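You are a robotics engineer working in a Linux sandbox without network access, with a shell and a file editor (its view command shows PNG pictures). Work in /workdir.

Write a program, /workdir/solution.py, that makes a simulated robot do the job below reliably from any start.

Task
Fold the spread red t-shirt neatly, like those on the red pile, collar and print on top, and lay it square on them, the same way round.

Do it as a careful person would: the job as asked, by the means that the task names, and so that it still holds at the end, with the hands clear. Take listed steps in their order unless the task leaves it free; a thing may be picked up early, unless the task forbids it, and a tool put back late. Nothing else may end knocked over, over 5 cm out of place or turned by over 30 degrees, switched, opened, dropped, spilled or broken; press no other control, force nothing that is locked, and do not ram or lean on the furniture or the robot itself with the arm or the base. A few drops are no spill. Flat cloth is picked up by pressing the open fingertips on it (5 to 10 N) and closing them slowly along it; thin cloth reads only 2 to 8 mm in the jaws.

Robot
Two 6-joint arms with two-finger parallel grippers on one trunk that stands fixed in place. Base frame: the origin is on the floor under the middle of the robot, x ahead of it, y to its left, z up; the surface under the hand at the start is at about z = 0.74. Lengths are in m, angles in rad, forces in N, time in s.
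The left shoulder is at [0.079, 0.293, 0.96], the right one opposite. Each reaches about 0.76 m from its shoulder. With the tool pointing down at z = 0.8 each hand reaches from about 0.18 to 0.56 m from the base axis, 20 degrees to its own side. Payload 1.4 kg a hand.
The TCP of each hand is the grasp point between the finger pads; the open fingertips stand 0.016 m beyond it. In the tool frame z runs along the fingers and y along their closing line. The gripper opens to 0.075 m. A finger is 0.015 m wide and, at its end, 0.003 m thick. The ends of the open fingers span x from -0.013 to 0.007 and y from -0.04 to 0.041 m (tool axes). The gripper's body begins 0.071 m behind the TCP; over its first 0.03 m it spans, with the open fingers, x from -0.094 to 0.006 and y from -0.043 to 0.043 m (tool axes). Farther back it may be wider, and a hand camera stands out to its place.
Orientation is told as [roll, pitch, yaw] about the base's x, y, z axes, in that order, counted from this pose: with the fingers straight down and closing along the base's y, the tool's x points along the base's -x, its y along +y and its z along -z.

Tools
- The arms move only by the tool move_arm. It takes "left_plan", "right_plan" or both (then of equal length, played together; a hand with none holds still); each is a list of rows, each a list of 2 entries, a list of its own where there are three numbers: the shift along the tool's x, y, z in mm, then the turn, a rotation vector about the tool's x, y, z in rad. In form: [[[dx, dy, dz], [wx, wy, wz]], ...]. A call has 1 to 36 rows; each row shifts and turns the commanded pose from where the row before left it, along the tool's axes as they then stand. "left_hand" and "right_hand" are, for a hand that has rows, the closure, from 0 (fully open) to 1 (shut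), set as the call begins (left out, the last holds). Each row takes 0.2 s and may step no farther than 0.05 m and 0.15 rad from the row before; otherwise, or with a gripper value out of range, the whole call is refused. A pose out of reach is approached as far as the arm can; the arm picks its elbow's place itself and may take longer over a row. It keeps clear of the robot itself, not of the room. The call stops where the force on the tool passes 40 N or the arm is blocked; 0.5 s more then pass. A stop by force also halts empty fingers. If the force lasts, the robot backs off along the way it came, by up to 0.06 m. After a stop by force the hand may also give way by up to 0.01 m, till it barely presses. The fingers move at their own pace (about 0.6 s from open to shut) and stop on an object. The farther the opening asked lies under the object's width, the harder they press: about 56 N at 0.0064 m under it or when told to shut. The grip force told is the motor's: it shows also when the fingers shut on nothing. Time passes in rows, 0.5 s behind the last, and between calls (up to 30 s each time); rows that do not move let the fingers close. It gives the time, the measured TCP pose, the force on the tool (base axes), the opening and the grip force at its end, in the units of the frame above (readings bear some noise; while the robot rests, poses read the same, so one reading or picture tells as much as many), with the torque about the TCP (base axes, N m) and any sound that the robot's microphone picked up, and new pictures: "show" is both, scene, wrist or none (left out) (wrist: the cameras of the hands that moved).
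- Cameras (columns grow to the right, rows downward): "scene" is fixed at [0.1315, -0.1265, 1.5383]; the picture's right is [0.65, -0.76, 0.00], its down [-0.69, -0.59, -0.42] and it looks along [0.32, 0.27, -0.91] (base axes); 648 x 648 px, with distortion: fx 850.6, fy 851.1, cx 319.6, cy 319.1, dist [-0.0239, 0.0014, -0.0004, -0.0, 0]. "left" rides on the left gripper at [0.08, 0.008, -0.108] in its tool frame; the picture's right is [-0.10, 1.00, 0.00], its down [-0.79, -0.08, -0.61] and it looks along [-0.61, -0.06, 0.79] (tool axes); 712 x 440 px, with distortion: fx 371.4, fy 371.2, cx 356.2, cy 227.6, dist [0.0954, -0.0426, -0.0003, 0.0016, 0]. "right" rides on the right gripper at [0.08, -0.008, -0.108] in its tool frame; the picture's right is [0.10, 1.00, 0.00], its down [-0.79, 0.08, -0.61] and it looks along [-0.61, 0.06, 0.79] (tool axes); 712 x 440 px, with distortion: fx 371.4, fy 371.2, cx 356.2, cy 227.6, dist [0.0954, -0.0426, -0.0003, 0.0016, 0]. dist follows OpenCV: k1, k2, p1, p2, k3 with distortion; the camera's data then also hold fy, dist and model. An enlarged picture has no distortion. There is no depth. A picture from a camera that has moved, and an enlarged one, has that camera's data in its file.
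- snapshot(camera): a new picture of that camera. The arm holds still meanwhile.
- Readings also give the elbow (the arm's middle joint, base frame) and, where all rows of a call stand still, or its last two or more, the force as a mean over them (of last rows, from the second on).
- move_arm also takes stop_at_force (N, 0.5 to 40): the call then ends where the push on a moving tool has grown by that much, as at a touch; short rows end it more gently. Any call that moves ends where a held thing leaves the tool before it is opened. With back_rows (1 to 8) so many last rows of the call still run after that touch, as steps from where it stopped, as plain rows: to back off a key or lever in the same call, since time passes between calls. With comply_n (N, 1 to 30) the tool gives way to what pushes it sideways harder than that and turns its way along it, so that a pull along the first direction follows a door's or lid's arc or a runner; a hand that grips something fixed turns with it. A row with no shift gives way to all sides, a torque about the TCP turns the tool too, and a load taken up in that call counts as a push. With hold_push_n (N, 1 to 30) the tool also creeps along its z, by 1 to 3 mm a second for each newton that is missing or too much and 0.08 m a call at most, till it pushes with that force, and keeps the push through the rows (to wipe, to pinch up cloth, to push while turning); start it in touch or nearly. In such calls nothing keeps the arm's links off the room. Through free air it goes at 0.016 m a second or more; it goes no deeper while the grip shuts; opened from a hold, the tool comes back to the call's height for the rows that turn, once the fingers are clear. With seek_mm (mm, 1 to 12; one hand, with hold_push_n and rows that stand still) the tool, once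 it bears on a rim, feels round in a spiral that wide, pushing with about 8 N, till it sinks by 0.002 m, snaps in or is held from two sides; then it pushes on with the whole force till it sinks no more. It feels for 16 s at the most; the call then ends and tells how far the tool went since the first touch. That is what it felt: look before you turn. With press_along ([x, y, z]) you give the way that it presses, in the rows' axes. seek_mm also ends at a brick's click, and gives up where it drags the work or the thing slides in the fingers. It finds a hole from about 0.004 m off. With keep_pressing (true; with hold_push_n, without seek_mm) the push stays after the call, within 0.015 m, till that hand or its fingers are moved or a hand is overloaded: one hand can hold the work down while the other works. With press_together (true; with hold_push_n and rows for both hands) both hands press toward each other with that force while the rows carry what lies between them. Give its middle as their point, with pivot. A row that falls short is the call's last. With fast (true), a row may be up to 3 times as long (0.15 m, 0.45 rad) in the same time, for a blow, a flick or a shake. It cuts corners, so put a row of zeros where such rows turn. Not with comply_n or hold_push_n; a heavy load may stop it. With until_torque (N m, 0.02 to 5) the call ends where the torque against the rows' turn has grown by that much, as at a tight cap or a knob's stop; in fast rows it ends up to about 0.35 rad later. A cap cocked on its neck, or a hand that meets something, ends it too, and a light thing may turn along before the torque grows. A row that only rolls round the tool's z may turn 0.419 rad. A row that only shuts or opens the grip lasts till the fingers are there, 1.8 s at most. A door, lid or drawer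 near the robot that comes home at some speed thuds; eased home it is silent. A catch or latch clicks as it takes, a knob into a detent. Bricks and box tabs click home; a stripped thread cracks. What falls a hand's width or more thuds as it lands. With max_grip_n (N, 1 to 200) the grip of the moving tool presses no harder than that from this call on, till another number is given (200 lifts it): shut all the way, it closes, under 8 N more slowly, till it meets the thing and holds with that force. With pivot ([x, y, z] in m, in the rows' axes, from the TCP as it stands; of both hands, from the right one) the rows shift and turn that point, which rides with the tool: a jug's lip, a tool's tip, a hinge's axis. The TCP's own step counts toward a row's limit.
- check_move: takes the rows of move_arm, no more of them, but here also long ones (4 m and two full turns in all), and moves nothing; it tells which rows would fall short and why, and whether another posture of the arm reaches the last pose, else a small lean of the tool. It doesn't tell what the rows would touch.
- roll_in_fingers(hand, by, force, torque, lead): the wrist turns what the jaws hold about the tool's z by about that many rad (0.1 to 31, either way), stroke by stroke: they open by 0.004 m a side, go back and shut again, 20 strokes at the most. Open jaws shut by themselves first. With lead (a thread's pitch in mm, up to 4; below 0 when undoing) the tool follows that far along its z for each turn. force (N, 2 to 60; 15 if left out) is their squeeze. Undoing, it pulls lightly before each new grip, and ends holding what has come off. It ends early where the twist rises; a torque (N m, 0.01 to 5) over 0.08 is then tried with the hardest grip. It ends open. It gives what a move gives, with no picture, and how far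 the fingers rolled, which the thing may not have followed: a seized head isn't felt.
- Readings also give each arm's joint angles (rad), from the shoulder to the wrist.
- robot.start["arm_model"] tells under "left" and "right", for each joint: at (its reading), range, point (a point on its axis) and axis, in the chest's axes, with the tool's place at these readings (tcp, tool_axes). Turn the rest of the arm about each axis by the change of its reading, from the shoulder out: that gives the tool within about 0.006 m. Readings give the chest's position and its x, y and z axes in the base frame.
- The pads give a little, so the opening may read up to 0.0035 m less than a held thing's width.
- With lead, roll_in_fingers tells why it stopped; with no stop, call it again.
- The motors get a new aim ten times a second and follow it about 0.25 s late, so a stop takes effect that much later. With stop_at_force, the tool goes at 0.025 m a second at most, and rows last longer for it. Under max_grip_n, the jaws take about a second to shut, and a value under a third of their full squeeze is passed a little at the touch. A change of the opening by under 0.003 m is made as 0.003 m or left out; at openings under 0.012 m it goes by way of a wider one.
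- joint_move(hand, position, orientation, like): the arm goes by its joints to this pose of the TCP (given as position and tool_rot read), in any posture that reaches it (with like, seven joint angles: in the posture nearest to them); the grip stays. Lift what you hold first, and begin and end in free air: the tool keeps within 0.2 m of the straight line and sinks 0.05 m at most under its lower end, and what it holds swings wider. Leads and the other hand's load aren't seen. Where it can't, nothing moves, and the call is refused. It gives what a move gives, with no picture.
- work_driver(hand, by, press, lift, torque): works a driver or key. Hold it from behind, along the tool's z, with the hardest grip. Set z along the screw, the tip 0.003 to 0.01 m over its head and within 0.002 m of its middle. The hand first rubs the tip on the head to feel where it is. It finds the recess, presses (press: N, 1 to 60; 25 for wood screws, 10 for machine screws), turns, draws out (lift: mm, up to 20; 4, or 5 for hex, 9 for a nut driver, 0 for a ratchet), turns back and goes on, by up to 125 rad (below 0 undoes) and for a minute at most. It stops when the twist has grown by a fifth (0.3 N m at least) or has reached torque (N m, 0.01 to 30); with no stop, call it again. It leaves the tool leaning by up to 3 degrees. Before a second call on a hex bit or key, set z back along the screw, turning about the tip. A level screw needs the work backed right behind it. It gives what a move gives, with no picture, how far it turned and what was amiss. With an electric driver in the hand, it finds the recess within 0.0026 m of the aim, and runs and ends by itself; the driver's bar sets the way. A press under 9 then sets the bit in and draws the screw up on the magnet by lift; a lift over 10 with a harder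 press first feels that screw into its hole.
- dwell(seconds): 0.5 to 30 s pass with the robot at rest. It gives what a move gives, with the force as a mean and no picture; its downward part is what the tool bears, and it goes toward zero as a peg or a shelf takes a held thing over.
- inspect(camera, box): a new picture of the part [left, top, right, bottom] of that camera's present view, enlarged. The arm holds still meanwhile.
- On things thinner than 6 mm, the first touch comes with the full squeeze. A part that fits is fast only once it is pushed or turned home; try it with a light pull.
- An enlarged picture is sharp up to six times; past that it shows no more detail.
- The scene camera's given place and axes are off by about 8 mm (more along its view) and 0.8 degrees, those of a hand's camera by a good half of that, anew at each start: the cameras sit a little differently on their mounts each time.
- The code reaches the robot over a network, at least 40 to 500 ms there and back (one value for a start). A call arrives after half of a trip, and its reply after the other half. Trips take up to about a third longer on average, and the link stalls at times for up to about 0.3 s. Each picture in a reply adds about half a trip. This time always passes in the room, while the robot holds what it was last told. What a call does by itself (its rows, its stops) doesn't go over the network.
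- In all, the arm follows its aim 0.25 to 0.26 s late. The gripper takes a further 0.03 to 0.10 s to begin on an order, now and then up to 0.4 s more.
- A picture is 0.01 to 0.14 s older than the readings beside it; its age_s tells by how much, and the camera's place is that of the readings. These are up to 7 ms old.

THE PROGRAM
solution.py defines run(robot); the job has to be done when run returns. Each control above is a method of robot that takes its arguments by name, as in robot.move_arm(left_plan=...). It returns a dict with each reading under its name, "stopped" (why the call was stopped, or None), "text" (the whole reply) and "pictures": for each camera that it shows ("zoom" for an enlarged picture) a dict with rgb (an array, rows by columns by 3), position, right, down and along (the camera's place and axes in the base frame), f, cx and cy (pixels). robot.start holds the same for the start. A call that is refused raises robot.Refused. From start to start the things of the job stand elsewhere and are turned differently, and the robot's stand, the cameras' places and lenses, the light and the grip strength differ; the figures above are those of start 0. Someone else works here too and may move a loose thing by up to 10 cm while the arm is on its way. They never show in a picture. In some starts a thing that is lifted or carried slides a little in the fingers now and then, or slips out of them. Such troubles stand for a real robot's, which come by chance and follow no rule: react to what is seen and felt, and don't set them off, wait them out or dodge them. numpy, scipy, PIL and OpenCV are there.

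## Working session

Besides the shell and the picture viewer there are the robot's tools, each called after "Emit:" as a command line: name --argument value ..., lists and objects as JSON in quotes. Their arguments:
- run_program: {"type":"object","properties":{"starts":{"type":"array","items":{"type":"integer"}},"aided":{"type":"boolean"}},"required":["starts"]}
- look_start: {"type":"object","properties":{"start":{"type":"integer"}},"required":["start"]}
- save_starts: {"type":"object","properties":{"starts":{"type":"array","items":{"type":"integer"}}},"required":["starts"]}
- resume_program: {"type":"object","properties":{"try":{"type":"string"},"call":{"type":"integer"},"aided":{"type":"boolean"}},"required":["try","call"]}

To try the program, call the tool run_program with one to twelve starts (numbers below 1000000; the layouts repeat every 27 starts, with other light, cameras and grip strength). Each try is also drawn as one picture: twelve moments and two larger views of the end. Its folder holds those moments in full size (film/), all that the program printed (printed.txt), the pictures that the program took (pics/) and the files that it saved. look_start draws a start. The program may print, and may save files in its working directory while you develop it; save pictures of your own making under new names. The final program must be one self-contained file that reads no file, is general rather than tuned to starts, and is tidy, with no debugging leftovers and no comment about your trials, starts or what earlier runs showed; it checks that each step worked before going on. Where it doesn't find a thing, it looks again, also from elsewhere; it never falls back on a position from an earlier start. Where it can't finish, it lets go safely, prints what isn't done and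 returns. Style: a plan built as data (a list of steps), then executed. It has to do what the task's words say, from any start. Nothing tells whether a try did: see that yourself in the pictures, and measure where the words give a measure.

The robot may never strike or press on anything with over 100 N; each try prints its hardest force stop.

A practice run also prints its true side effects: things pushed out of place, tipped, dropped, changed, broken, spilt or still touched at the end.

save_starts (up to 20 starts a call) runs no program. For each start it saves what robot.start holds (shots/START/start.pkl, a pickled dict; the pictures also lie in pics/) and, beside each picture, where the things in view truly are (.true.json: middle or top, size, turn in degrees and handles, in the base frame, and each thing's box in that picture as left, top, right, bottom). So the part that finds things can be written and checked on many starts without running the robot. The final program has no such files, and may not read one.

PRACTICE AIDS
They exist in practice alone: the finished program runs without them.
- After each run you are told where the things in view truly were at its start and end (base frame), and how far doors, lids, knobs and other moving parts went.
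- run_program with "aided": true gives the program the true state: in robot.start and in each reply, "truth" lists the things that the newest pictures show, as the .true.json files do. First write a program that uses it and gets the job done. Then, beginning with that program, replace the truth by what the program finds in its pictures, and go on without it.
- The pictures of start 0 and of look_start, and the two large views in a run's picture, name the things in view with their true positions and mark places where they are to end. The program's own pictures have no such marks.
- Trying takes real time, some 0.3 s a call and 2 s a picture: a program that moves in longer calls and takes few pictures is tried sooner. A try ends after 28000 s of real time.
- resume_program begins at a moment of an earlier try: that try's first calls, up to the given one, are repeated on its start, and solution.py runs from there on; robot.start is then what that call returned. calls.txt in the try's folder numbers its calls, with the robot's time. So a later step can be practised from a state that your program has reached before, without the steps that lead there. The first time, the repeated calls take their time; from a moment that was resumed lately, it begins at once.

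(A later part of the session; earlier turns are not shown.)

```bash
                NOTE(self, "=== " + step.name)
                step.action(self, *step.arguments)
                break
            except Setback as setback:
                NOTE(self, "setback", setback)
                if last:
                    raise
                self.let_go()
                if self.pile:
                    self.find_pile()
                if self.shirt:
                    self.find_shirt()
        if not step.check(self):
            raise Failure("it does not look as it should")

    def give_up(self):
        """Lets go, puts the pile back if it was moved, and takes the hands away."""
        tasks = [self.let_go] + [self.find_pile, self.return_pile] * (self.home is not None) + [self.let_go, self.park]
        for task in tasks:
            try:
                task()
            except (Failure, self.body.robot.Refused) as trouble:
                print("Not done either:", task.__name__.replace("_", " "), "-", trouble)


# Where a step needs the shirt: x, y and heading of the hem's middle or the packet's, and the leeway in them.
Place = namedtuple("Place", "x y heading within within_turn")
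Step = namedtuple("Step", "name place action arguments check")
TURNED = Place(0.35, 0.14, np.pi, (0.03, 0.025), 0.15)

PLAN = [
    Step("find the shirt and the pile", None, Job.survey, (), Job.is_spread),
    Step("fold the right side in", Place(0.228, 0.06, 0, (0.015, 0.025), 0.08), Job.fold_side, (-1,), Job.is_strip),
    Step("fold the left side in", Place(0.235, -0.06, 0, (0.015, 0.025), 0.08), Job.fold_side, (1,), Job.is_strip),
    Step("fold the hem up to the collar", Place(0.275, 0, 0, (0.015, 0.02), 0.08), Job.fold_hem, (), Job.is_packet),
    Step("push the pile within reach of both hands", TURNED, Job.fetch_pile, (), Job.pile_is_near),
    Step("lay the shirt on the pile", None, Job.lay_on_pile, (), Job.lies_on_pile),
    Step("push the pile back", None, Job.return_pile, (), Job.pile_is_home),
    Step("take the hands away", None, Job.park, (), Job.hands_are_clear),
]


def run(robot):
    job = Job(robot)
    for number, step in enumerate(PLAN):
        try:
            job.perform(step)
        except (Failure, robot.Refused) as trouble:
            print("Could not", step.name + ":", trouble)
            print("Not done:", "; ".join(left.name for left in PLAN[number:-2] or [step]))
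            job.give_up()
            return
EOF
python3 - <<'EOF'
s=open('/workdir/src/a_motion.py').read()
s=s.replace('''        self.aim = {h: self.commanded(self.posture(), h) for h in HANDS}

''','''        self.aim = {h: self.commanded(self.posture(), h) for h in HANDS}
        self.shut = dict.fromkeys(HANDS, False)

''')
s=s.replace('''1 - gap / MAX_GAP, 0, 1))
''','''1 - gap / MAX_GAP, 0, 1))
            self.shut[hand] = gap == 0
''')
open('/workdir/src/a_motion.py','w').write(s)
s=open('/workdir/src/b_vision.py').read()
s=s.replace('''    def printed(self, views''','''    def bare(self, views, shape):
        """The area well within the shape where the views show the bare table instead."""
        inside = shape.distances() < -0.015
        votes = sum(v.from_above(v.kind, shape.heights[0])[inside] * (2 if v.name == "scene" else 1) for v in views)
        return CELL ** 2 * np.sum(votes < -1)

    def printed(self, views''')
open('/workdir/src/b_vision.py','w').write(s)
s=open('/workdir/src/c_job.py').read()
s=s.replace('''        across = {h: self.body.tip(h)[1] for h in HANDS}
''','')
s=s.replace('''        self.shirt = shirt
        self.note_pile(self.eyes''','''        self.shirt, self.seen = shirt, first
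        self.note_pile(self.eyes''')
open('/workdir/src/c_job.py','w').write(s)
s=open('/workdir/dev/wrap.py').read()
s=s.replace('''no=startno(); T.update(VARIANTS[no%len(VARIANTS)] if not isinstance(VARIANTS,dict) else VARIANTS.get(no,{})); log('variant',T)
    if 'plan' in T: PLAN[:]=T['plan'](PLAN)''','''no=startno(); T=VARIANTS[no%len(VARIANTS)] if not isinstance(VARIANTS,dict) else VARIANTS.get(no,{}); log('variant',T); globals().update(T)
    if 'plan' in T: PLAN[:]=T['plan'](PLAN)''')
s=s.replace('''    if what.startswith('==='): log(what); return
''','''    if what.startswith('==='): log(what); return
    if not (job.shirt or job.pile): log('  *',what,*a); return
''')
s=s.replace("if t and what not in('hover','spots','level','sides'):","if t and what not in('hover','spots','level','sides','found','approached','raised','checked'):")
open('/workdir/dev/wrap.py','w').write(s)
s=open('/workdir/dev/mock2.py').read()
s=s.replace("E.calibrate=lambda s,v,sh,o:(sh,0.001);","E.calibrate=lambda s,v,sh,o:(sh,1.0); E.bare=lambda *a:0.0; E.astray=lambda *a:0.0; E.printed=lambda s,v,sh:0.002*isinstance(sh,g['Packet']);")
open('/workdir/dev/mock2.py','w').write(s)
s=open('/workdir/dev/mock.py').read()
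s=s.replace("max(s.gap[h],0.003)","max(s.gap[h],0.004)")
open('/workdir/dev/mock.py','w').write(s)
EOF
./mk.sh && OMP_NUM_THREADS=1 python3 dev/mock2.py 0 2>&1 | grep -E "Not|Could|Error|start|cpu|File|MOCK|!!|===" | uniq
```

```text
== start 0
=== find the shirt and the pile
=== slide side in
=== fold the right side in
      !! strain right [ 0.59  -0.205  0.766] elbow 0.97 att [-0.52  0.06  0.31] want [-0.53  0.06  0.  ]
      !! arms near 0.035
      !! strain right [ 0.595 -0.137  0.847] elbow 0.98 att [-0.3   0.08  0.47] want [-0.31  0.    0.  ]
      !! strain right [0.588 0.052 0.829] elbow 0.97 att [0.44 0.03 0.73] want [0.43 0.   0.  ]
      !! arms near 0.035
      !! strain right [0.587 0.078 0.762] elbow 0.93 att [0.59 0.16 0.74] want [0.53 0.   0.  ]
      !! arms near 0.035
      !! strain right [0.587 0.078 0.762] elbow 0.94 att [0.59 0.16 0.74] want [0.53 0.   0.  ]
      !! arms near 0.035
=== slide side in
      !! strain right [ 0.558 -0.015  0.762] elbow 0.94 att [ 0.8  -0.05  0.43] want [0.8 0.  0. ]
      !! arms near 0.035
      !! strain right [ 0.564 -0.136  0.754] elbow 1.13 att [ 0.8  -0.08  0.32] want [0.8 0.  0. ]
      !! arms near 0.035
=== fold the left side in
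      !! strain left [0.597 0.205 0.766] elbow 0.98 att [ 0.51 -0.06  0.35] want [ 0.53 -0.06  0.  ]
      !! arms near 0.035
      !! strain left [0.597 0.205 0.756] elbow 0.93 att [ 0.52 -0.06  0.33] want [ 0.53 -0.06  0.  ]
      !! strain left [0.603 0.136 0.848] elbow 0.98 att [ 0.29 -0.09  0.5 ] want [0.31 0.   0.  ]
      !! strain left [ 0.595 -0.051  0.834] elbow 0.97 att [-0.45 -0.04  0.76] want [-0.43  0.    0.  ]
      !! arms near 0.035
      !! strain left [ 0.594 -0.077  0.768] elbow 0.93 att [-0.59 -0.15  0.77] want [-0.53  0.    0.  ]
      !! arms near 0.035
      !! strain left [ 0.594 -0.077  0.768] elbow 0.94 att [-0.59 -0.15  0.77] want [-0.53  0.    0.  ]
      !! arms near 0.035
=== slide  collar
      !! strain left [0.55  0.015 0.762] elbow 0.94 att [-0.81  0.11  0.39] want [-0.8  0.   0. ]
      !! strain left [0.589 0.074 0.755] elbow 0.93 att [-0.81  0.16  0.39] want [-0.8  0.   0. ]
=== fold the hem up to the collar
=== slide h hands
      !! arms near 0.035
      !! arms near 0.036
=== push the pile within reach of both hands
=== lay the shirt on the pile
=== push the pile back
=== take the hands away
cpu 8.5 sim 256
```

```bash
cd /workdir && wc -l src/*.py dev/wrap.py && cat src/a_motion.py
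```

```text
  317 src/a_motion.py
  305 src/b_vision.py
  633 src/c_job.py
   56 dev/wrap.py
 1311 total
"""Folds the spread t-shirt and lays it on the pile.

The shirt lies on its face. Both sides are folded in, then the hem up to the collar. The packet is
turned round on the table, taken by its crease and draped on the pile, which turns its front up.
The pile stands out of the left hand's reach, so it is pushed nearer for that, and back afterward.
"""

from collections import namedtuple

import cv2
import numpy as np
from scipy.ndimage import map_coordinates
from scipy.spatial.transform import Rotation

HANDS = ("left", "right")
TABLE_Z = 0.74
MAX_GAP = 0.075
TIP = np.array([-0.003, 0.0, 0.016])        # middle of the fingertips, in tool axes
PLATE_FRONT, PLATE_LOW, PLATE_TOP = 0.165, 0.80, 0.868   # the plate that carries the arms
LAG = np.tile([0.003, 0.010, 0.007, 0.004, 0.005, 0.004], 2)   # by which friction holds each joint back

# Balls that cover an arm: link (upper arm, forearm, wrist, hand), centre in its axes, radius.
BALLS = [(0, .13, 0, 0, .04), (0, .26, 0, 0, .055),
         (1, .077, 0, .02, .037), (1, .14, 0, .035, .04), (1, .2, 0, 0, .035),
         (2, .005, 0, 0, .048), (2, .04, 0, -.08, .03), (2, .071, 0, -.075, .037),
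         (2, .046, 0, -.006, .03),
         (3, -.046, 0, -.152, .035), (3, -.046, 0, -.115, .032),
         (3, -.08, .032, -.084, .02), (3, -.08, -.032, -.084, .02),
         (3, -.008, .028, -.08, .018), (3, -.008, -.028, -.08, .018),
         (3, .085, 0, -.108, .02), (3, .035, 0, -.12, .01),
         (3, 0, .025, -.04, .014), (3, 0, -.025, -.04, .014), (3, 0, 0, 0, .015)]
RADII = np.array([ball[4] for ball in BALLS])
BULKY = slice(0, 17)                        # all but the fingers


class Failure(Exception):
    """A step could not be done."""


class Setback(Failure):
    """A step went wrong, but it can be begun again."""


def turn(vector):
    return Rotation.from_rotvec(vector).as_matrix()


def turn_vector(matrix):
    return Rotation.from_matrix(matrix).as_rotvec()


def wrap(angle):
    return (angle + np.pi) % (2 * np.pi) - np.pi


def unit(angle):
    return np.array([np.cos(angle), np.sin(angle)])


def spin(angle):
    return np.array([unit(angle), unit(angle + np.pi / 2)]).T


def attitude(R):
    """Yaw of the closing line, its slope (lean), and the tool's tilt about it."""
    return np.stack([np.arctan2(-R[..., 0, 1], R[..., 1, 1]),
                     np.arcsin(np.clip(R[..., 2, 1], -1, 1)),
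                     np.arctan2(-R[..., 2, 0], -R[..., 2, 2])], -1)


# ---------------------------------------------------------------- moving the arms

class Goal:
    """Where the fingertips are wanted, in which attitude, and how much each part matters."""

    def __init__(self, place, z, yaw=0.0, lean=0.0, tilt=0.0, care=(1.0, 1.0, 1.0), firm=1.0):
        self.tip = np.array([place[0], place[1], z], float)
        self.angles = np.array([yaw, lean, tilt], float)
        self.care = np.array(care, float)
        self.firm = firm


class Arm:
    """Forward kinematics of one arm, for many postures at once."""

    JOINTS = [0, 1, 3, 4, 5, 6]

    def __init__(self, model, chest):
        self.at, self.range, point, axis = (np.array(model[key], float)[self.JOINTS]
                                            for key in ("at", "range", "point", "axis"))
        self.point = point + chest
        axis /= np.linalg.norm(axis, axis=1)[:, None]
        self.cross = np.array([np.cross(np.eye(3), a) for a in axis])
        self.tcp = np.array(model["tcp"]) + chest
        self.axes = Rotation.from_matrix(np.array(model["tool_axes"]).T).as_matrix()
        self.offset = np.zeros(6)           # what the true joint angles have over their readings
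        p, pitch = self.point, axis[3]
        frames = []
        for origin, x in ((p[1], p[2] - p[1]), (p[2], p[3] - p[2]),
                          (p[3], axis[4] * np.sign(axis[4] @ (p[4] - p[3])))):
            x = x / np.linalg.norm(x)
            frames.append((origin, np.c_[x, pitch, np.cross(x, pitch)]))
        frames.append((self.tcp, self.axes))
        self.balls = np.array([frames[b[0]][0] + frames[b[0]][1] @ b[1:4] for b in BALLS])
        self.ball_joint = np.array([(1, 2, 3, 5)[b[0]] for b in BALLS])

    def place(self, postures):
        """Fingertips, tool axes and ball centres for each row of joint angles."""
        n = len(postures)
        R, t = np.tile(np.eye(3), (n, 1, 1)), np.zeros((n, 3))
        balls = np.empty((n, len(BALLS), 3))
        for i, K in enumerate(self.cross):
            a = (postures[:, i] - self.at[i])[:, None, None]
            Q = np.eye(3) + np.sin(a) * K + (1 - np.cos(a)) * (K @ K)
            t = t + np.einsum("nij,nj->ni", R, self.point[i] - Q @ self.point[i])
            R = R @ Q
            mine = self.ball_joint == i
            balls[:, mine] = np.einsum("nij,kj->nki", R, self.balls[mine]) + t[:, None]
        return R @ (self.tcp + self.axes @ TIP) + t, R @ self.axes, balls

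    def pose(self, joints):
        tip, R, _ = self.place(joints[None])
        return tip[0], R[0]


class Planner:
    """Finds postures of both arms that meet their goals and keep clear of everything else."""

    def __init__(self, start):
        chest = np.array(start["chest position"])
        self.arms = {h: Arm(start["arm_model"][h], chest) for h in HANDS}
        self.obstacles = []                 # boxes as (middle, half size)

    @staticmethod
    def joints(q, hand):
        return q[..., :6] if hand == "left" else q[..., 6:]

    def pose(self, q, hand):
        """Where the fingertips truly are at these readings, and the tool's axes."""
        arm = self.arms[hand]
        return arm.pose(self.joints(q, hand) + arm.offset)

    def _misfit(self, q, goals, before, stay):
        parts, balls = [stay * (q - before)], []
        for hand, arm in self.arms.items():
            joints = self.joints(q, hand)
            tip, R, centres = arm.place(joints + arm.offset)
            balls.append(centres)
            goal = goals.get(hand)
            if goal is None:
                parts.append(300 * (joints - self.joints(before, hand)))
                continue
            parts += [400 * goal.firm * (tip - goal.tip), goal.care * wrap(attitude(R) - goal.angles)]
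            slack = np.minimum(joints - arm.range[:, 0], arm.range[:, 1] - joints)
            parts.append(40 * np.minimum(slack - 0.1, 0))
            parts.append([1.5, 10] * np.minimum(joints[:, 2:3] - [1.0, 0.62], 0))
            # The robot guards its plate by the readings, so they have to keep clear of it as well.
            x, z = np.minimum(centres, arm.place(joints)[2])[:, 2:, 0], centres[:, 2:, 2]
            off = np.stack([x - PLATE_FRONT, np.maximum(z - PLATE_TOP, PLATE_LOW - z)], -1)
            parts.append(200 * np.minimum(self._outside(off) - RADII[2:] - 0.015, 0))
            parts.append(200 * np.minimum(centres[:, BULKY, 2] - RADII[BULKY] - TABLE_Z - 0.02, 0))
            for middle, half in self.obstacles:
                off = np.abs(centres[:, BULKY] - middle) - half
                parts.append(200 * np.minimum(self._outside(off) - RADII[BULKY] - 0.012, 0))
        apart = np.linalg.norm(balls[0][:, :, None] - balls[1][:, None], axis=-1)
        apart = apart - RADII[:, None] - RADII[None]
        parts.append(200 * np.minimum(apart.min(axis=2) - 0.035, 0))
        return np.hstack(parts)

    @staticmethod
    def _outside(off):
        return np.linalg.norm(np.maximum(off, 0), axis=-1) + np.minimum(off.max(axis=-1), 0)

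    def solve(self, goals, before, stay=0.3):
        """The twelve joint angles, near those before, that fit the goals best."""
        q, damping = before.copy(), 1.0
        for _ in range(60):
            r = self._misfit(np.vstack([q, q + 1e-5 * np.eye(12)]), goals, before, stay)
            J = (r[1:] - r[0]).T / 1e-5
            tries = damping * np.array([0.03, 0.3, 3.0, 30.0, 300.0, 3000.0])
            steps = np.array([np.linalg.solve(J.T @ J + d * np.eye(12), -J.T @ r[0]) for d in tries])
            steps *= np.minimum(1, 0.3 / (np.abs(steps).max(axis=1, keepdims=True) + 1e-12))
            costs = (self._misfit(q + steps, goals, before, stay) ** 2).sum(axis=1)
            best = costs.argmin()
            if costs[best] > r[0] @ r[0] - 1e-5:
                break
            q, damping = q + steps[best], float(np.clip(tries[best], 0.1, 1e3))
        return q

    def route(self, waypoints, q, stride):
        """Postures along straight lines through the waypoints (each a goal for the same hands)."""
        postures, last = [], None
        for goals in waypoints:
            here = {h: self.pose(q, h) for h in goals}
            begin = {h: last[h].angles if last else attitude(here[h][1]) for h in goals}
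            count = max(max(np.linalg.norm(g.tip - here[h][0]) / stride,
                            abs(g.angles[0] - begin[h][0]) / 0.3,
                            np.linalg.norm(g.angles[1:] - begin[h][1:]) / 0.14) for h, g in goals.items())
            count = max(1, int(np.ceil(count - 0.05)))
            for i in range(1, count + 1):
                s = i / count
                between = {h: Goal((1 - s) * here[h][0] + s * g.tip, (1 - s) * here[h][0][2] + s * g.tip[2],
                                   *(begin[h] + s * (g.angles - begin[h])), care=g.care, firm=g.firm)
                           for h, g in goals.items()}
                q = self.solve(between, q, stay=0.3 if i < count else 0.1)
                postures.append(q)
            last = goals
        return postures


class Body:
    """Moves the real arms along planned routes and keeps the latest readings."""

    def __init__(self, robot):
        self.robot = robot
        self.reading = robot.start
        self.planner = Planner(robot.start)
        self.way = np.zeros(12)             # the way that each joint moved last
        self.aim = {h: self.commanded(self.posture(), h) for h in HANDS}
        self.shut = dict.fromkeys(HANDS, False)

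    def posture(self):
        return np.concatenate([np.array(self.reading[h + "_joint angles"])[Arm.JOINTS] for h in HANDS])

    def commanded(self, q, hand):
        """The TCP and tool axes that the robot reckons for these joint angles."""
        tip, R = self.planner.arms[hand].pose(self.planner.joints(q, hand))
        return tip - R @ TIP, R

    def pose(self, hand):
        return self.planner.pose(self.posture(), hand)

    def tip(self, hand):
        return self.pose(hand)[0]

    def gap(self, hand):
        return self.reading[hand + "_finger_gap"]

    def here(self, hand, shift=(0, 0), rise=0.0, **options):
        """A goal at, or near, where the hand is now."""
        tip, R = self.pose(hand)
        return Goal(tip[:2] + shift, tip[2] + rise, *attitude(R), **options)

    def send(self, rows, gaps=None, **options):
        """One call of move_arm. Tells whether it ran to its end."""
        for hand, gap in (gaps or {}).items():
            options[hand + "_hand"] = float(np.clip(1 - gap / MAX_GAP, 0, 1))
            self.shut[hand] = gap == 0
        self.reading = self.robot.move_arm(**{h + "_plan": r for h, r in rows.items()}, **options)
        done = not self.reading["stopped"] and "out of reach" not in self.reading["text"]
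        for hand in rows:
            p, R = self.aim[hand]
            if done and "hold_push_n" in options:
                way = R @ options.get("press_along", [0, 0, 1])
                self.aim[hand] = p + way * ((self.commanded(self.posture(), hand)[0] - p) @ way + 0.003), R
            else:
                (p1, R1), gain = self.commanded(self.posture() + LAG * self.way, hand), 0.6 if done else 1.0
                self.aim[hand] = p + gain * (p1 - p), R @ turn(gain * turn_vector(R.T @ R1))
        return done

    def wait(self, hands, count=1, **options):
        return self.send({h: [[[0, 0, 0], [0, 0, 0]]] * count for h in hands}, **options)

    def play(self, poses, show="none", **options):
        """Commands equally long lists of (TCP, axes), one for each moving hand."""
        rows, ends = {h: [] for h in poses}, []
        now = {h: self.aim[h] for h in poses}
        for step in zip(*poses.values()):
            step = dict(zip(poses, step))
            shift = {h: p - now[h][0] for h, (p, R) in step.items()}
            twist = {h: turn_vector(now[h][1].T @ R) for h, (p, R) in step.items()}
            count = int(max(max(np.linalg.norm(shift[h]) / 0.049, np.linalg.norm(twist[h]) / 0.148)
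                            for h in step)) + 1
            for i in range(count):
                ends.append({})
                for h in step:
                    p, R = now[h]
                    rows[h].append([(1000 * (R @ turn(twist[h] * i / count)).T @ shift[h] / count).tolist(),
                                    (twist[h] / count).tolist()])
                    ends[-1][h] = p + shift[h] * (i + 1) / count, R @ turn(twist[h] * (i + 1) / count)
            now = step
        for i in range(0, len(ends), 36):
            self.aim.update(ends[i:i + 36][-1])
            if not self.send({h: r[i:i + 36] for h, r in rows.items()},
                             show=show if i + 36 >= len(ends) else "none", **options):
                return False
        return True

    def move(self, waypoints, stride=0.045, **options):
        """Goes through the waypoints, leading each joint by its lag. Tells whether it got through."""
        if isinstance(waypoints, dict):
            waypoints = [waypoints]
        last, poses = self.posture(), {h: [] for h in waypoints[0]}
        for q in self.planner.route(waypoints, last, stride):
            self.way = np.clip(self.way + (q - last) / 0.004, -1, 1)
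            last = q
            for hand in poses:
                poses[hand].append(self.commanded(q + LAG * self.way, hand))
        return self.play(poses, **options)

    def shove(self, waypoints, stride, **options):
        """Like move, for hands that bear on something: what the command is ahead of them stays."""
        first = self.posture()
        postures = self.planner.route(waypoints, first, stride)
        poses = {}
        for hand in waypoints[0]:
            (p0, R0), (p, R) = self.commanded(first, hand), self.aim[hand]
            poses[hand] = [(pi + p - p0, R @ R0.T @ Ri) for pi, Ri in (self.commanded(q, hand) for q in postures)]
        return self.play(poses, **options)

    def settle(self, goals, within=0.003, **options):
        """Makes up for what the soft joints leave short of these goals. Tells what is left."""
        for tried in range(3):
            error = max(np.linalg.norm(g.tip - self.tip(h)) for h, g in goals.items())
            if error < within * (1 + tried / 2) or tried == 2:
                return error
            self.move(goals, **options)
```

```bash
cd /workdir && cat src/b_vision.py
```

```text
# ---------------------------------------------------------------- shapes

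CELL = 0.005
GRID = np.stack(np.meshgrid(np.arange(-0.1, 1.1, CELL), np.arange(-1.0, 0.8, CELL), indexing="ij"), -1)

# Half of the spread shirt's outline, as (along, across) from the middle of the hem.
HALF_OUTLINE = np.array([(0, .182), (.29, .182), (.275, .219), (.375, .278), (.452, .148),
                         (.485, .066), (.498, .057), (.487, .03), (.484, 0)])
SHOULDER = 0.47                             # from the hem to where a side fold meets the shoulder
OPEN = 1.0                                  # stands for a fold line that is not there yet


def outline_distances():
    """A map of the signed distance to the spread shirt's outline, in steps of 1 mm."""
    corners = np.vstack([HALF_OUTLINE, HALF_OUTLINE[-2::-1] * [1, -1]]) + [0.2, 0.45]
    inside = cv2.fillPoly(np.zeros((900, 900), np.uint8), [np.int32(corners[:, ::-1] * 1000)], 1)
    depth = [cv2.distanceTransform(m, cv2.DIST_L2, cv2.DIST_MASK_PRECISE) for m in (1 - inside, inside)]
    return cv2.GaussianBlur(depth[0] - depth[1], (0, 0), 1.0) / 1000


OUTLINE = outline_distances()


class Shape:
    """Something flat that lies on the table: place, heading and sizes in one vector, and its heights."""

    def __init__(self, values, heights):
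        self.values = np.array(values, float)
        self.heights = heights

    @property
    def heading(self):
        return self.values[2]

    @property
    def sizes(self):
        return self.values[3:]

    def at(self, along, across=0.0):
        return self.values[:2] + spin(self.heading) @ [along, across]

    def own(self, points):
        return (points - self.values[:2]) @ spin(self.heading)

    def changed(self, values):
        return type(self)(values, self.heights)

    def moved(self, middle, heading):
        """The same shape with its middle and heading as given."""
        return self.changed([*(middle - self.MIDDLE * unit(heading)), heading, *self.sizes])

    def toward(self, other, share):
        """The same shape, this share of the way to the other's place and heading."""
        return self.moved(self.middle + share * (other.middle - self.middle),
                          self.heading + share * (other.heading - self.heading))

    @property
    def middle(self):
        return self.at(self.MIDDLE)

    def distances(self):
        """How far outside of the shape each cell of the grid lies."""
        return self.distance(GRID.reshape(-1, 2)).reshape(GRID.shape[:2])


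class Shirt(Shape):
    """The shirt at full length. Sizes: its left and its right fold line, each at hem and shoulder."""

    MIDDLE = 0.255

    def edge(self, side, along):
        """How far from the centre line that side is folded."""
        hem, shoulder = self.sizes[:2] if side > 0 else self.sizes[2:]
        return hem + (shoulder - hem) * along / SHOULDER

    def distance(self, points):
        along, across = self.own(points).T
        spread = map_coordinates(OUTLINE, [along * 1000 + 200, across * 1000 + 450], order=1, mode="nearest")
        return np.max([spread, across - self.edge(1, along), -across - self.edge(-1, along)], axis=0)

    def spread(self):
        return np.where(self.sizes < OPEN / 2, 0.01, 0.0)


class Packet(Shape):
    """A folded shirt or a pile of them, headed toward the collar. Sizes: length, width and flare."""

    MIDDLE = 0.0
    ROUNDING = 0.01

    def edge(self, along):
        """Half the width there."""
        return (self.sizes[1] + self.sizes[2] * along) / 2

    def distance(self, points):
        along, across = self.own(points).T
        off = np.c_[np.abs(along) - self.sizes[0] / 2, np.abs(across) - self.edge(along)] + self.ROUNDING
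        return np.linalg.norm(np.maximum(off, 0), axis=1) + np.minimum(off.max(axis=1), 0) - self.ROUNDING

    def spread(self):
        return np.array([0.015, 0.015, 0.05])


# ---------------------------------------------------------------- seeing

def fit(misfit, guess, spread, weight, scales=(0.02, 0.008, 0.004, 0.003)):
    """Robust least squares: the values, each within about its spread of the guess, of least misfit."""
    free = np.diag(spread)[spread > 0]
    x = np.zeros(len(free))
    for scale in scales:
        for _ in range(3):
            r = misfit(guess + x @ free)
            J = np.array([misfit(guess + x @ free + 0.01 * step) - r for step in free]).T / 0.01
            w = weight * scale ** 2 / (scale ** 2 + r ** 2) ** 2
            x -= np.linalg.solve(J.T @ (w[:, None] * J) + np.eye(len(x)), J.T @ (w * r) + x)
    return guess + x @ free


class View:
    """One picture: where it shows red cloth and bare table, and the sight lines along their border."""

    def __init__(self, eyes, name, picture, q):
        self.eyes, self.name, self.q = eyes, name, q
        self.told = np.array(picture["position"]), np.array([picture[k] for k in ("right", "down", "along")]).T
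        self.lens = np.array([[picture["f"], 0, picture["cx"]],
                              [0, picture.get("fy", picture["f"]), picture["cy"]], [0, 0, 1]])
        self.distortion = np.array(picture.get("dist", np.zeros(5)), float)
        colour = cv2.GaussianBlur(np.float32(picture["rgb"]), (0, 0), 1.0)
        red, green = colour[..., 0], colour[..., 1]
        cloth = cv2.morphologyEx(np.uint8((red - green) / (red + 8) > 0.36), cv2.MORPH_OPEN, np.ones((3, 3)))
        borders = [c for c in cv2.findContours(cloth, cv2.RETR_EXTERNAL, cv2.CHAIN_APPROX_NONE)[0] if len(c) > 60]
        filled = cv2.drawContours(np.zeros_like(cloth), borders, -1, 1, cv2.FILLED)
        free = self._clear_of_arms(cloth.shape)
        bright = green > 0.5 * np.percentile(green[cloth == 0], 80)
        table = np.uint8(bright & (filled == 0) & free)
        self.kind = np.float32(filled & free) - table
        self.printed = np.float32(bright & (filled > cloth) & free)
        beside_table = cv2.dilate(cv2.erode(table, np.ones((3, 3))), np.ones((9, 9))) & free
        beside_table[:2] = beside_table[-2:] = beside_table[:, :2] = beside_table[:, -2:] = 0
        pixels = np.vstack([c[:, 0] for c in borders] + [np.zeros((1, 2), int)])
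        pixels = pixels[beside_table[pixels[:, 1], pixels[:, 0]] > 0][::5]
        self.lines = np.ones((len(pixels), 3))
        if len(pixels):
            self.lines[:, :2] = cv2.undistortPoints(np.float64(pixels[:, None]), self.lens, self.distortion)[:, 0]

    def _clear_of_arms(self, size):
        free = np.ones(size, np.uint8)
        for hand, arm in self.eyes.planner.arms.items():
            if hand != self.name:
                balls = arm.place((Planner.joints(self.q, hand) + arm.offset)[None])[2][0]
                pixels, depths = self.project(balls)
                for pixel, depth, radius in zip(pixels, depths, RADII):
                    if depth > 0.05 and np.abs(pixel).max() < 2000:
                        cv2.circle(free, np.int32(pixel).tolist(), int(self.lens[0, 0] * (radius + 0.025) / depth), 0, -1)
        return free > 0

    def camera(self, errors=None):
        """The camera's true place and axes, given the errors of its mount and of its arm's joints."""
        errors = self.eyes.errors[self.name] if errors is None else errors
        place, axes = self.told
        if self.name == "scene":
            return place + errors[:3], turn(errors[3:6]) @ axes
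        joints = Planner.joints(self.q, self.name)
        tips, (told, true), _ = self.eyes.planner.arms[self.name].place(np.array([joints, joints + errors[6:]]))
        return tips[1] + true @ (told.T @ (place - tips[0]) + errors[:3]), true @ turn(errors[3:6]) @ told.T @ axes

    def project(self, points):
        place, axes = self.camera()
        x, y, depth = np.moveaxis((points - place) @ axes, -1, 0)
        x, y = x / np.maximum(depth, 1e-3), y / np.maximum(depth, 1e-3)
        r2 = np.minimum(x * x + y * y, 1.6)
        gain = 1 + self.distortion[0] * r2 + self.distortion[1] * r2 ** 2
        return np.stack([x * gain, y * gain], -1) * self.lens.diagonal()[:2] + self.lens[:2, 2], depth

    def from_above(self, image, z):
        """What the image holds for each cell of the grid, taken to lie at that height."""
        pixels = np.float32(np.clip(self.project(np.dstack([GRID, np.full(GRID.shape[:2], z)]))[0], -9999, 9999))
        return cv2.remap(image, pixels[..., 0], pixels[..., 1], cv2.INTER_NEAREST)

    def border(self, heights, errors=None):
        """Where the border's sight lines cross each of these heights."""
        place, axes = self.camera(errors)
        lines = self.lines @ axes.T
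        slope = lines[:, :2] / np.minimum(lines[:, 2:], -0.05)
        return np.array([place[:2] + slope * (z - place[2]) for z in heights])


def clearance(shape, border):
    """By how much each sight line passes the shape; below zero where it cuts into it."""
    return shape.distance(border.reshape(-1, 2)).reshape(border.shape[:2]).min(axis=0)


class Eyes:
    """Calibrates the three cameras and both arms, and finds shapes in their pictures."""

    # Place and turn of a camera on its mount; for a hand also the offsets of its arm's joints.
    SCENE_SPREAD = np.array([0.009] * 3 + [0.012] * 3)
    HAND_SPREAD = np.array([0.004] * 3 + [0.006] * 3 + [0.01, 0.025, 0.03, 0.05, 0.05, 0.08])

    def __init__(self, body):
        self.body, self.planner = body, body.planner
        self.errors = {"scene": np.zeros(6), "left": np.zeros(12), "right": np.zeros(12)}

    def views(self):
        """The pictures that came with the latest reading."""
        pictures = self.body.reading.get("pictures") or {}
        return [View(self, name, picture, self.body.posture()) for name, picture in pictures.items()]

    def search(self, views, expected, reach, swing, others=()):
        """The shape at the place and heading, this near to the expected, that covers the red best.
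        None where too little of it would be red."""
        seen = np.sign(sum(v.from_above(v.kind, np.mean(expected.heights)) * (2 if v.name == "scene" else 1)
                           for v in views))
        for other in others:
            seen[other.distances() < 0.025] = 0
        half = 70
        patch = (np.stack(np.indices((2 * half + 1,) * 2), -1).reshape(-1, 2) - half) * CELL
        middles = GRID[half:-half, half:-half]
        best = (-np.inf, None)
        for heading in expected.heading + np.arange(-swing, swing + 0.01, 0.08):
            distance = expected.moved(np.zeros(2), heading).distance(patch).reshape(2 * half + 1, -1)
            score = cv2.matchTemplate(seen, np.float32(np.where(distance < 0, 1, -1.0 * (distance < 0.02))), cv2.TM_CCORR)
            away = np.linalg.norm(middles - expected.middle, axis=-1)
            score = np.where(away < reach, score - 50 * away, -np.inf)
            cell = np.unravel_index(score.argmax(), score.shape)
            best = max(best, (score[cell], expected.moved(middles[cell], heading)), key=lambda pair: pair[0])
        return best[1] if seen[best[1].distances() < 0].mean() > 0.4 else None

    def astray(self, views, shape, others=(), beyond=0.03):
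        """The area of cloth that the scene camera shows this far or farther outside the shapes."""
        outside = np.min([s.distances() for s in (shape, *others)], axis=0) > beyond
        return CELL ** 2 * sum((v.from_above(v.kind, shape.heights[-1])[outside] > 0).sum()
                               for v in views if v.name == "scene")

    def bare(self, views, shape):
        """The area well within the shape where the views show the bare table instead."""
        inside = shape.distances() < -0.015
        votes = sum(v.from_above(v.kind, shape.heights[0])[inside] * (2 if v.name == "scene" else 1) for v in views)
        return CELL ** 2 * np.sum(votes < -1)

    def printed(self, views, shape):
        """The largest area of print that any of the views shows on the shape."""
        inside = shape.distances() < -0.01
        return CELL ** 2 * max(v.from_above(v.printed, shape.heights[-1])[inside].sum() for v in views)

    def border(self, views, shape, others=(), within=0.05, focus=None):
        """The border lines that may belong to the shape, and how much each one counts."""
        borders, weights = [], []
        for view in views:
            border = view.border(shape.heights)
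            near = np.abs(clearance(shape, border))
            mine = near < within
            for other in others:
                mine &= near < np.abs(clearance(other, view.border(other.heights)))
            if focus is not None:
                mine &= np.linalg.norm(border[0] - focus[0], axis=1) < focus[1]
            place = view.camera()[0]
            slant = np.linalg.norm(border[0] - place[:2], axis=1) / (place[2] - TABLE_Z)
            borders.append(border[:, mine])
            weights.append(((0.3 if view.name == "scene" else 0.1) / (1 + slant ** 4))[mine])
        return np.concatenate(borders, axis=1), np.concatenate(weights)

    def refine(self, views, shape, others=(), spread=None, **options):
        """The shape fitted to the borders in the pictures, and the share of them that it meets."""
        border, weights = self.border(views, shape, others, **options)
        if len(weights) < 20:
            return shape, 0.0
        spread = np.r_[0.03, 0.03, 0.1, shape.spread()] if spread is None else spread
        shape = shape.changed(fit(lambda v: clearance(shape.changed(v), border), shape.values, spread, weights))
        return shape, weights @ (np.abs(clearance(shape, border)) < 0.008) / weights.sum()

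    def calibrate(self, views, shirt, others):
        """Finds the errors of cameras and joints with which all views of the spread shirt agree.
        Tells where the shirt lies, and the share of the borders that it meets."""
        parts = {"scene": slice(3, 9), "left": slice(9, 21), "right": slice(21, 33)}
        spread = np.r_[0.05, 0.05, 0.1, self.SCENE_SPREAD, self.HAND_SPREAD, self.HAND_SPREAD]
        mine, weights = [], []
        for view in views:
            border = view.border(shirt.heights)
            near = np.abs(clearance(shirt, border))
            keep = (near < 0.08) & (np.linalg.norm(border[0] - view.camera()[0][:2], axis=1) < 0.65)
            for other in others:
                keep &= near < np.abs(clearance(other, view.border(other.heights)))
            mine.append(keep)
            weights.append(np.full(keep.sum(), 0.3 if view.name == "scene" else 0.1))
        borders = {}

        def misfits(values):
            moved = shirt.changed([*values[:3], *shirt.sizes])
            for i, view in enumerate(views):
                errors = values[parts[view.name]]
                key = (i, errors.tobytes())
                if key not in borders:
                    borders[key] = view.border(shirt.heights, errors)[:, mine[i]]
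                yield clearance(moved, borders[key])

        values = fit(lambda v: np.concatenate(list(misfits(v))), np.r_[shirt.values[:3], np.zeros(30)],
                     spread, np.concatenate(weights), scales=(0.04, 0.02, 0.008, 0.004))
        self.errors = {name: values[part] for name, part in parts.items()}
        for hand, arm in self.planner.arms.items():
            arm.offset = self.errors[hand][6:]
        met = np.abs(np.concatenate(list(misfits(values)))) < 0.008
        return shirt.changed([*values[:3], *shirt.sizes]), np.average(met, weights=np.concatenate(weights))
```

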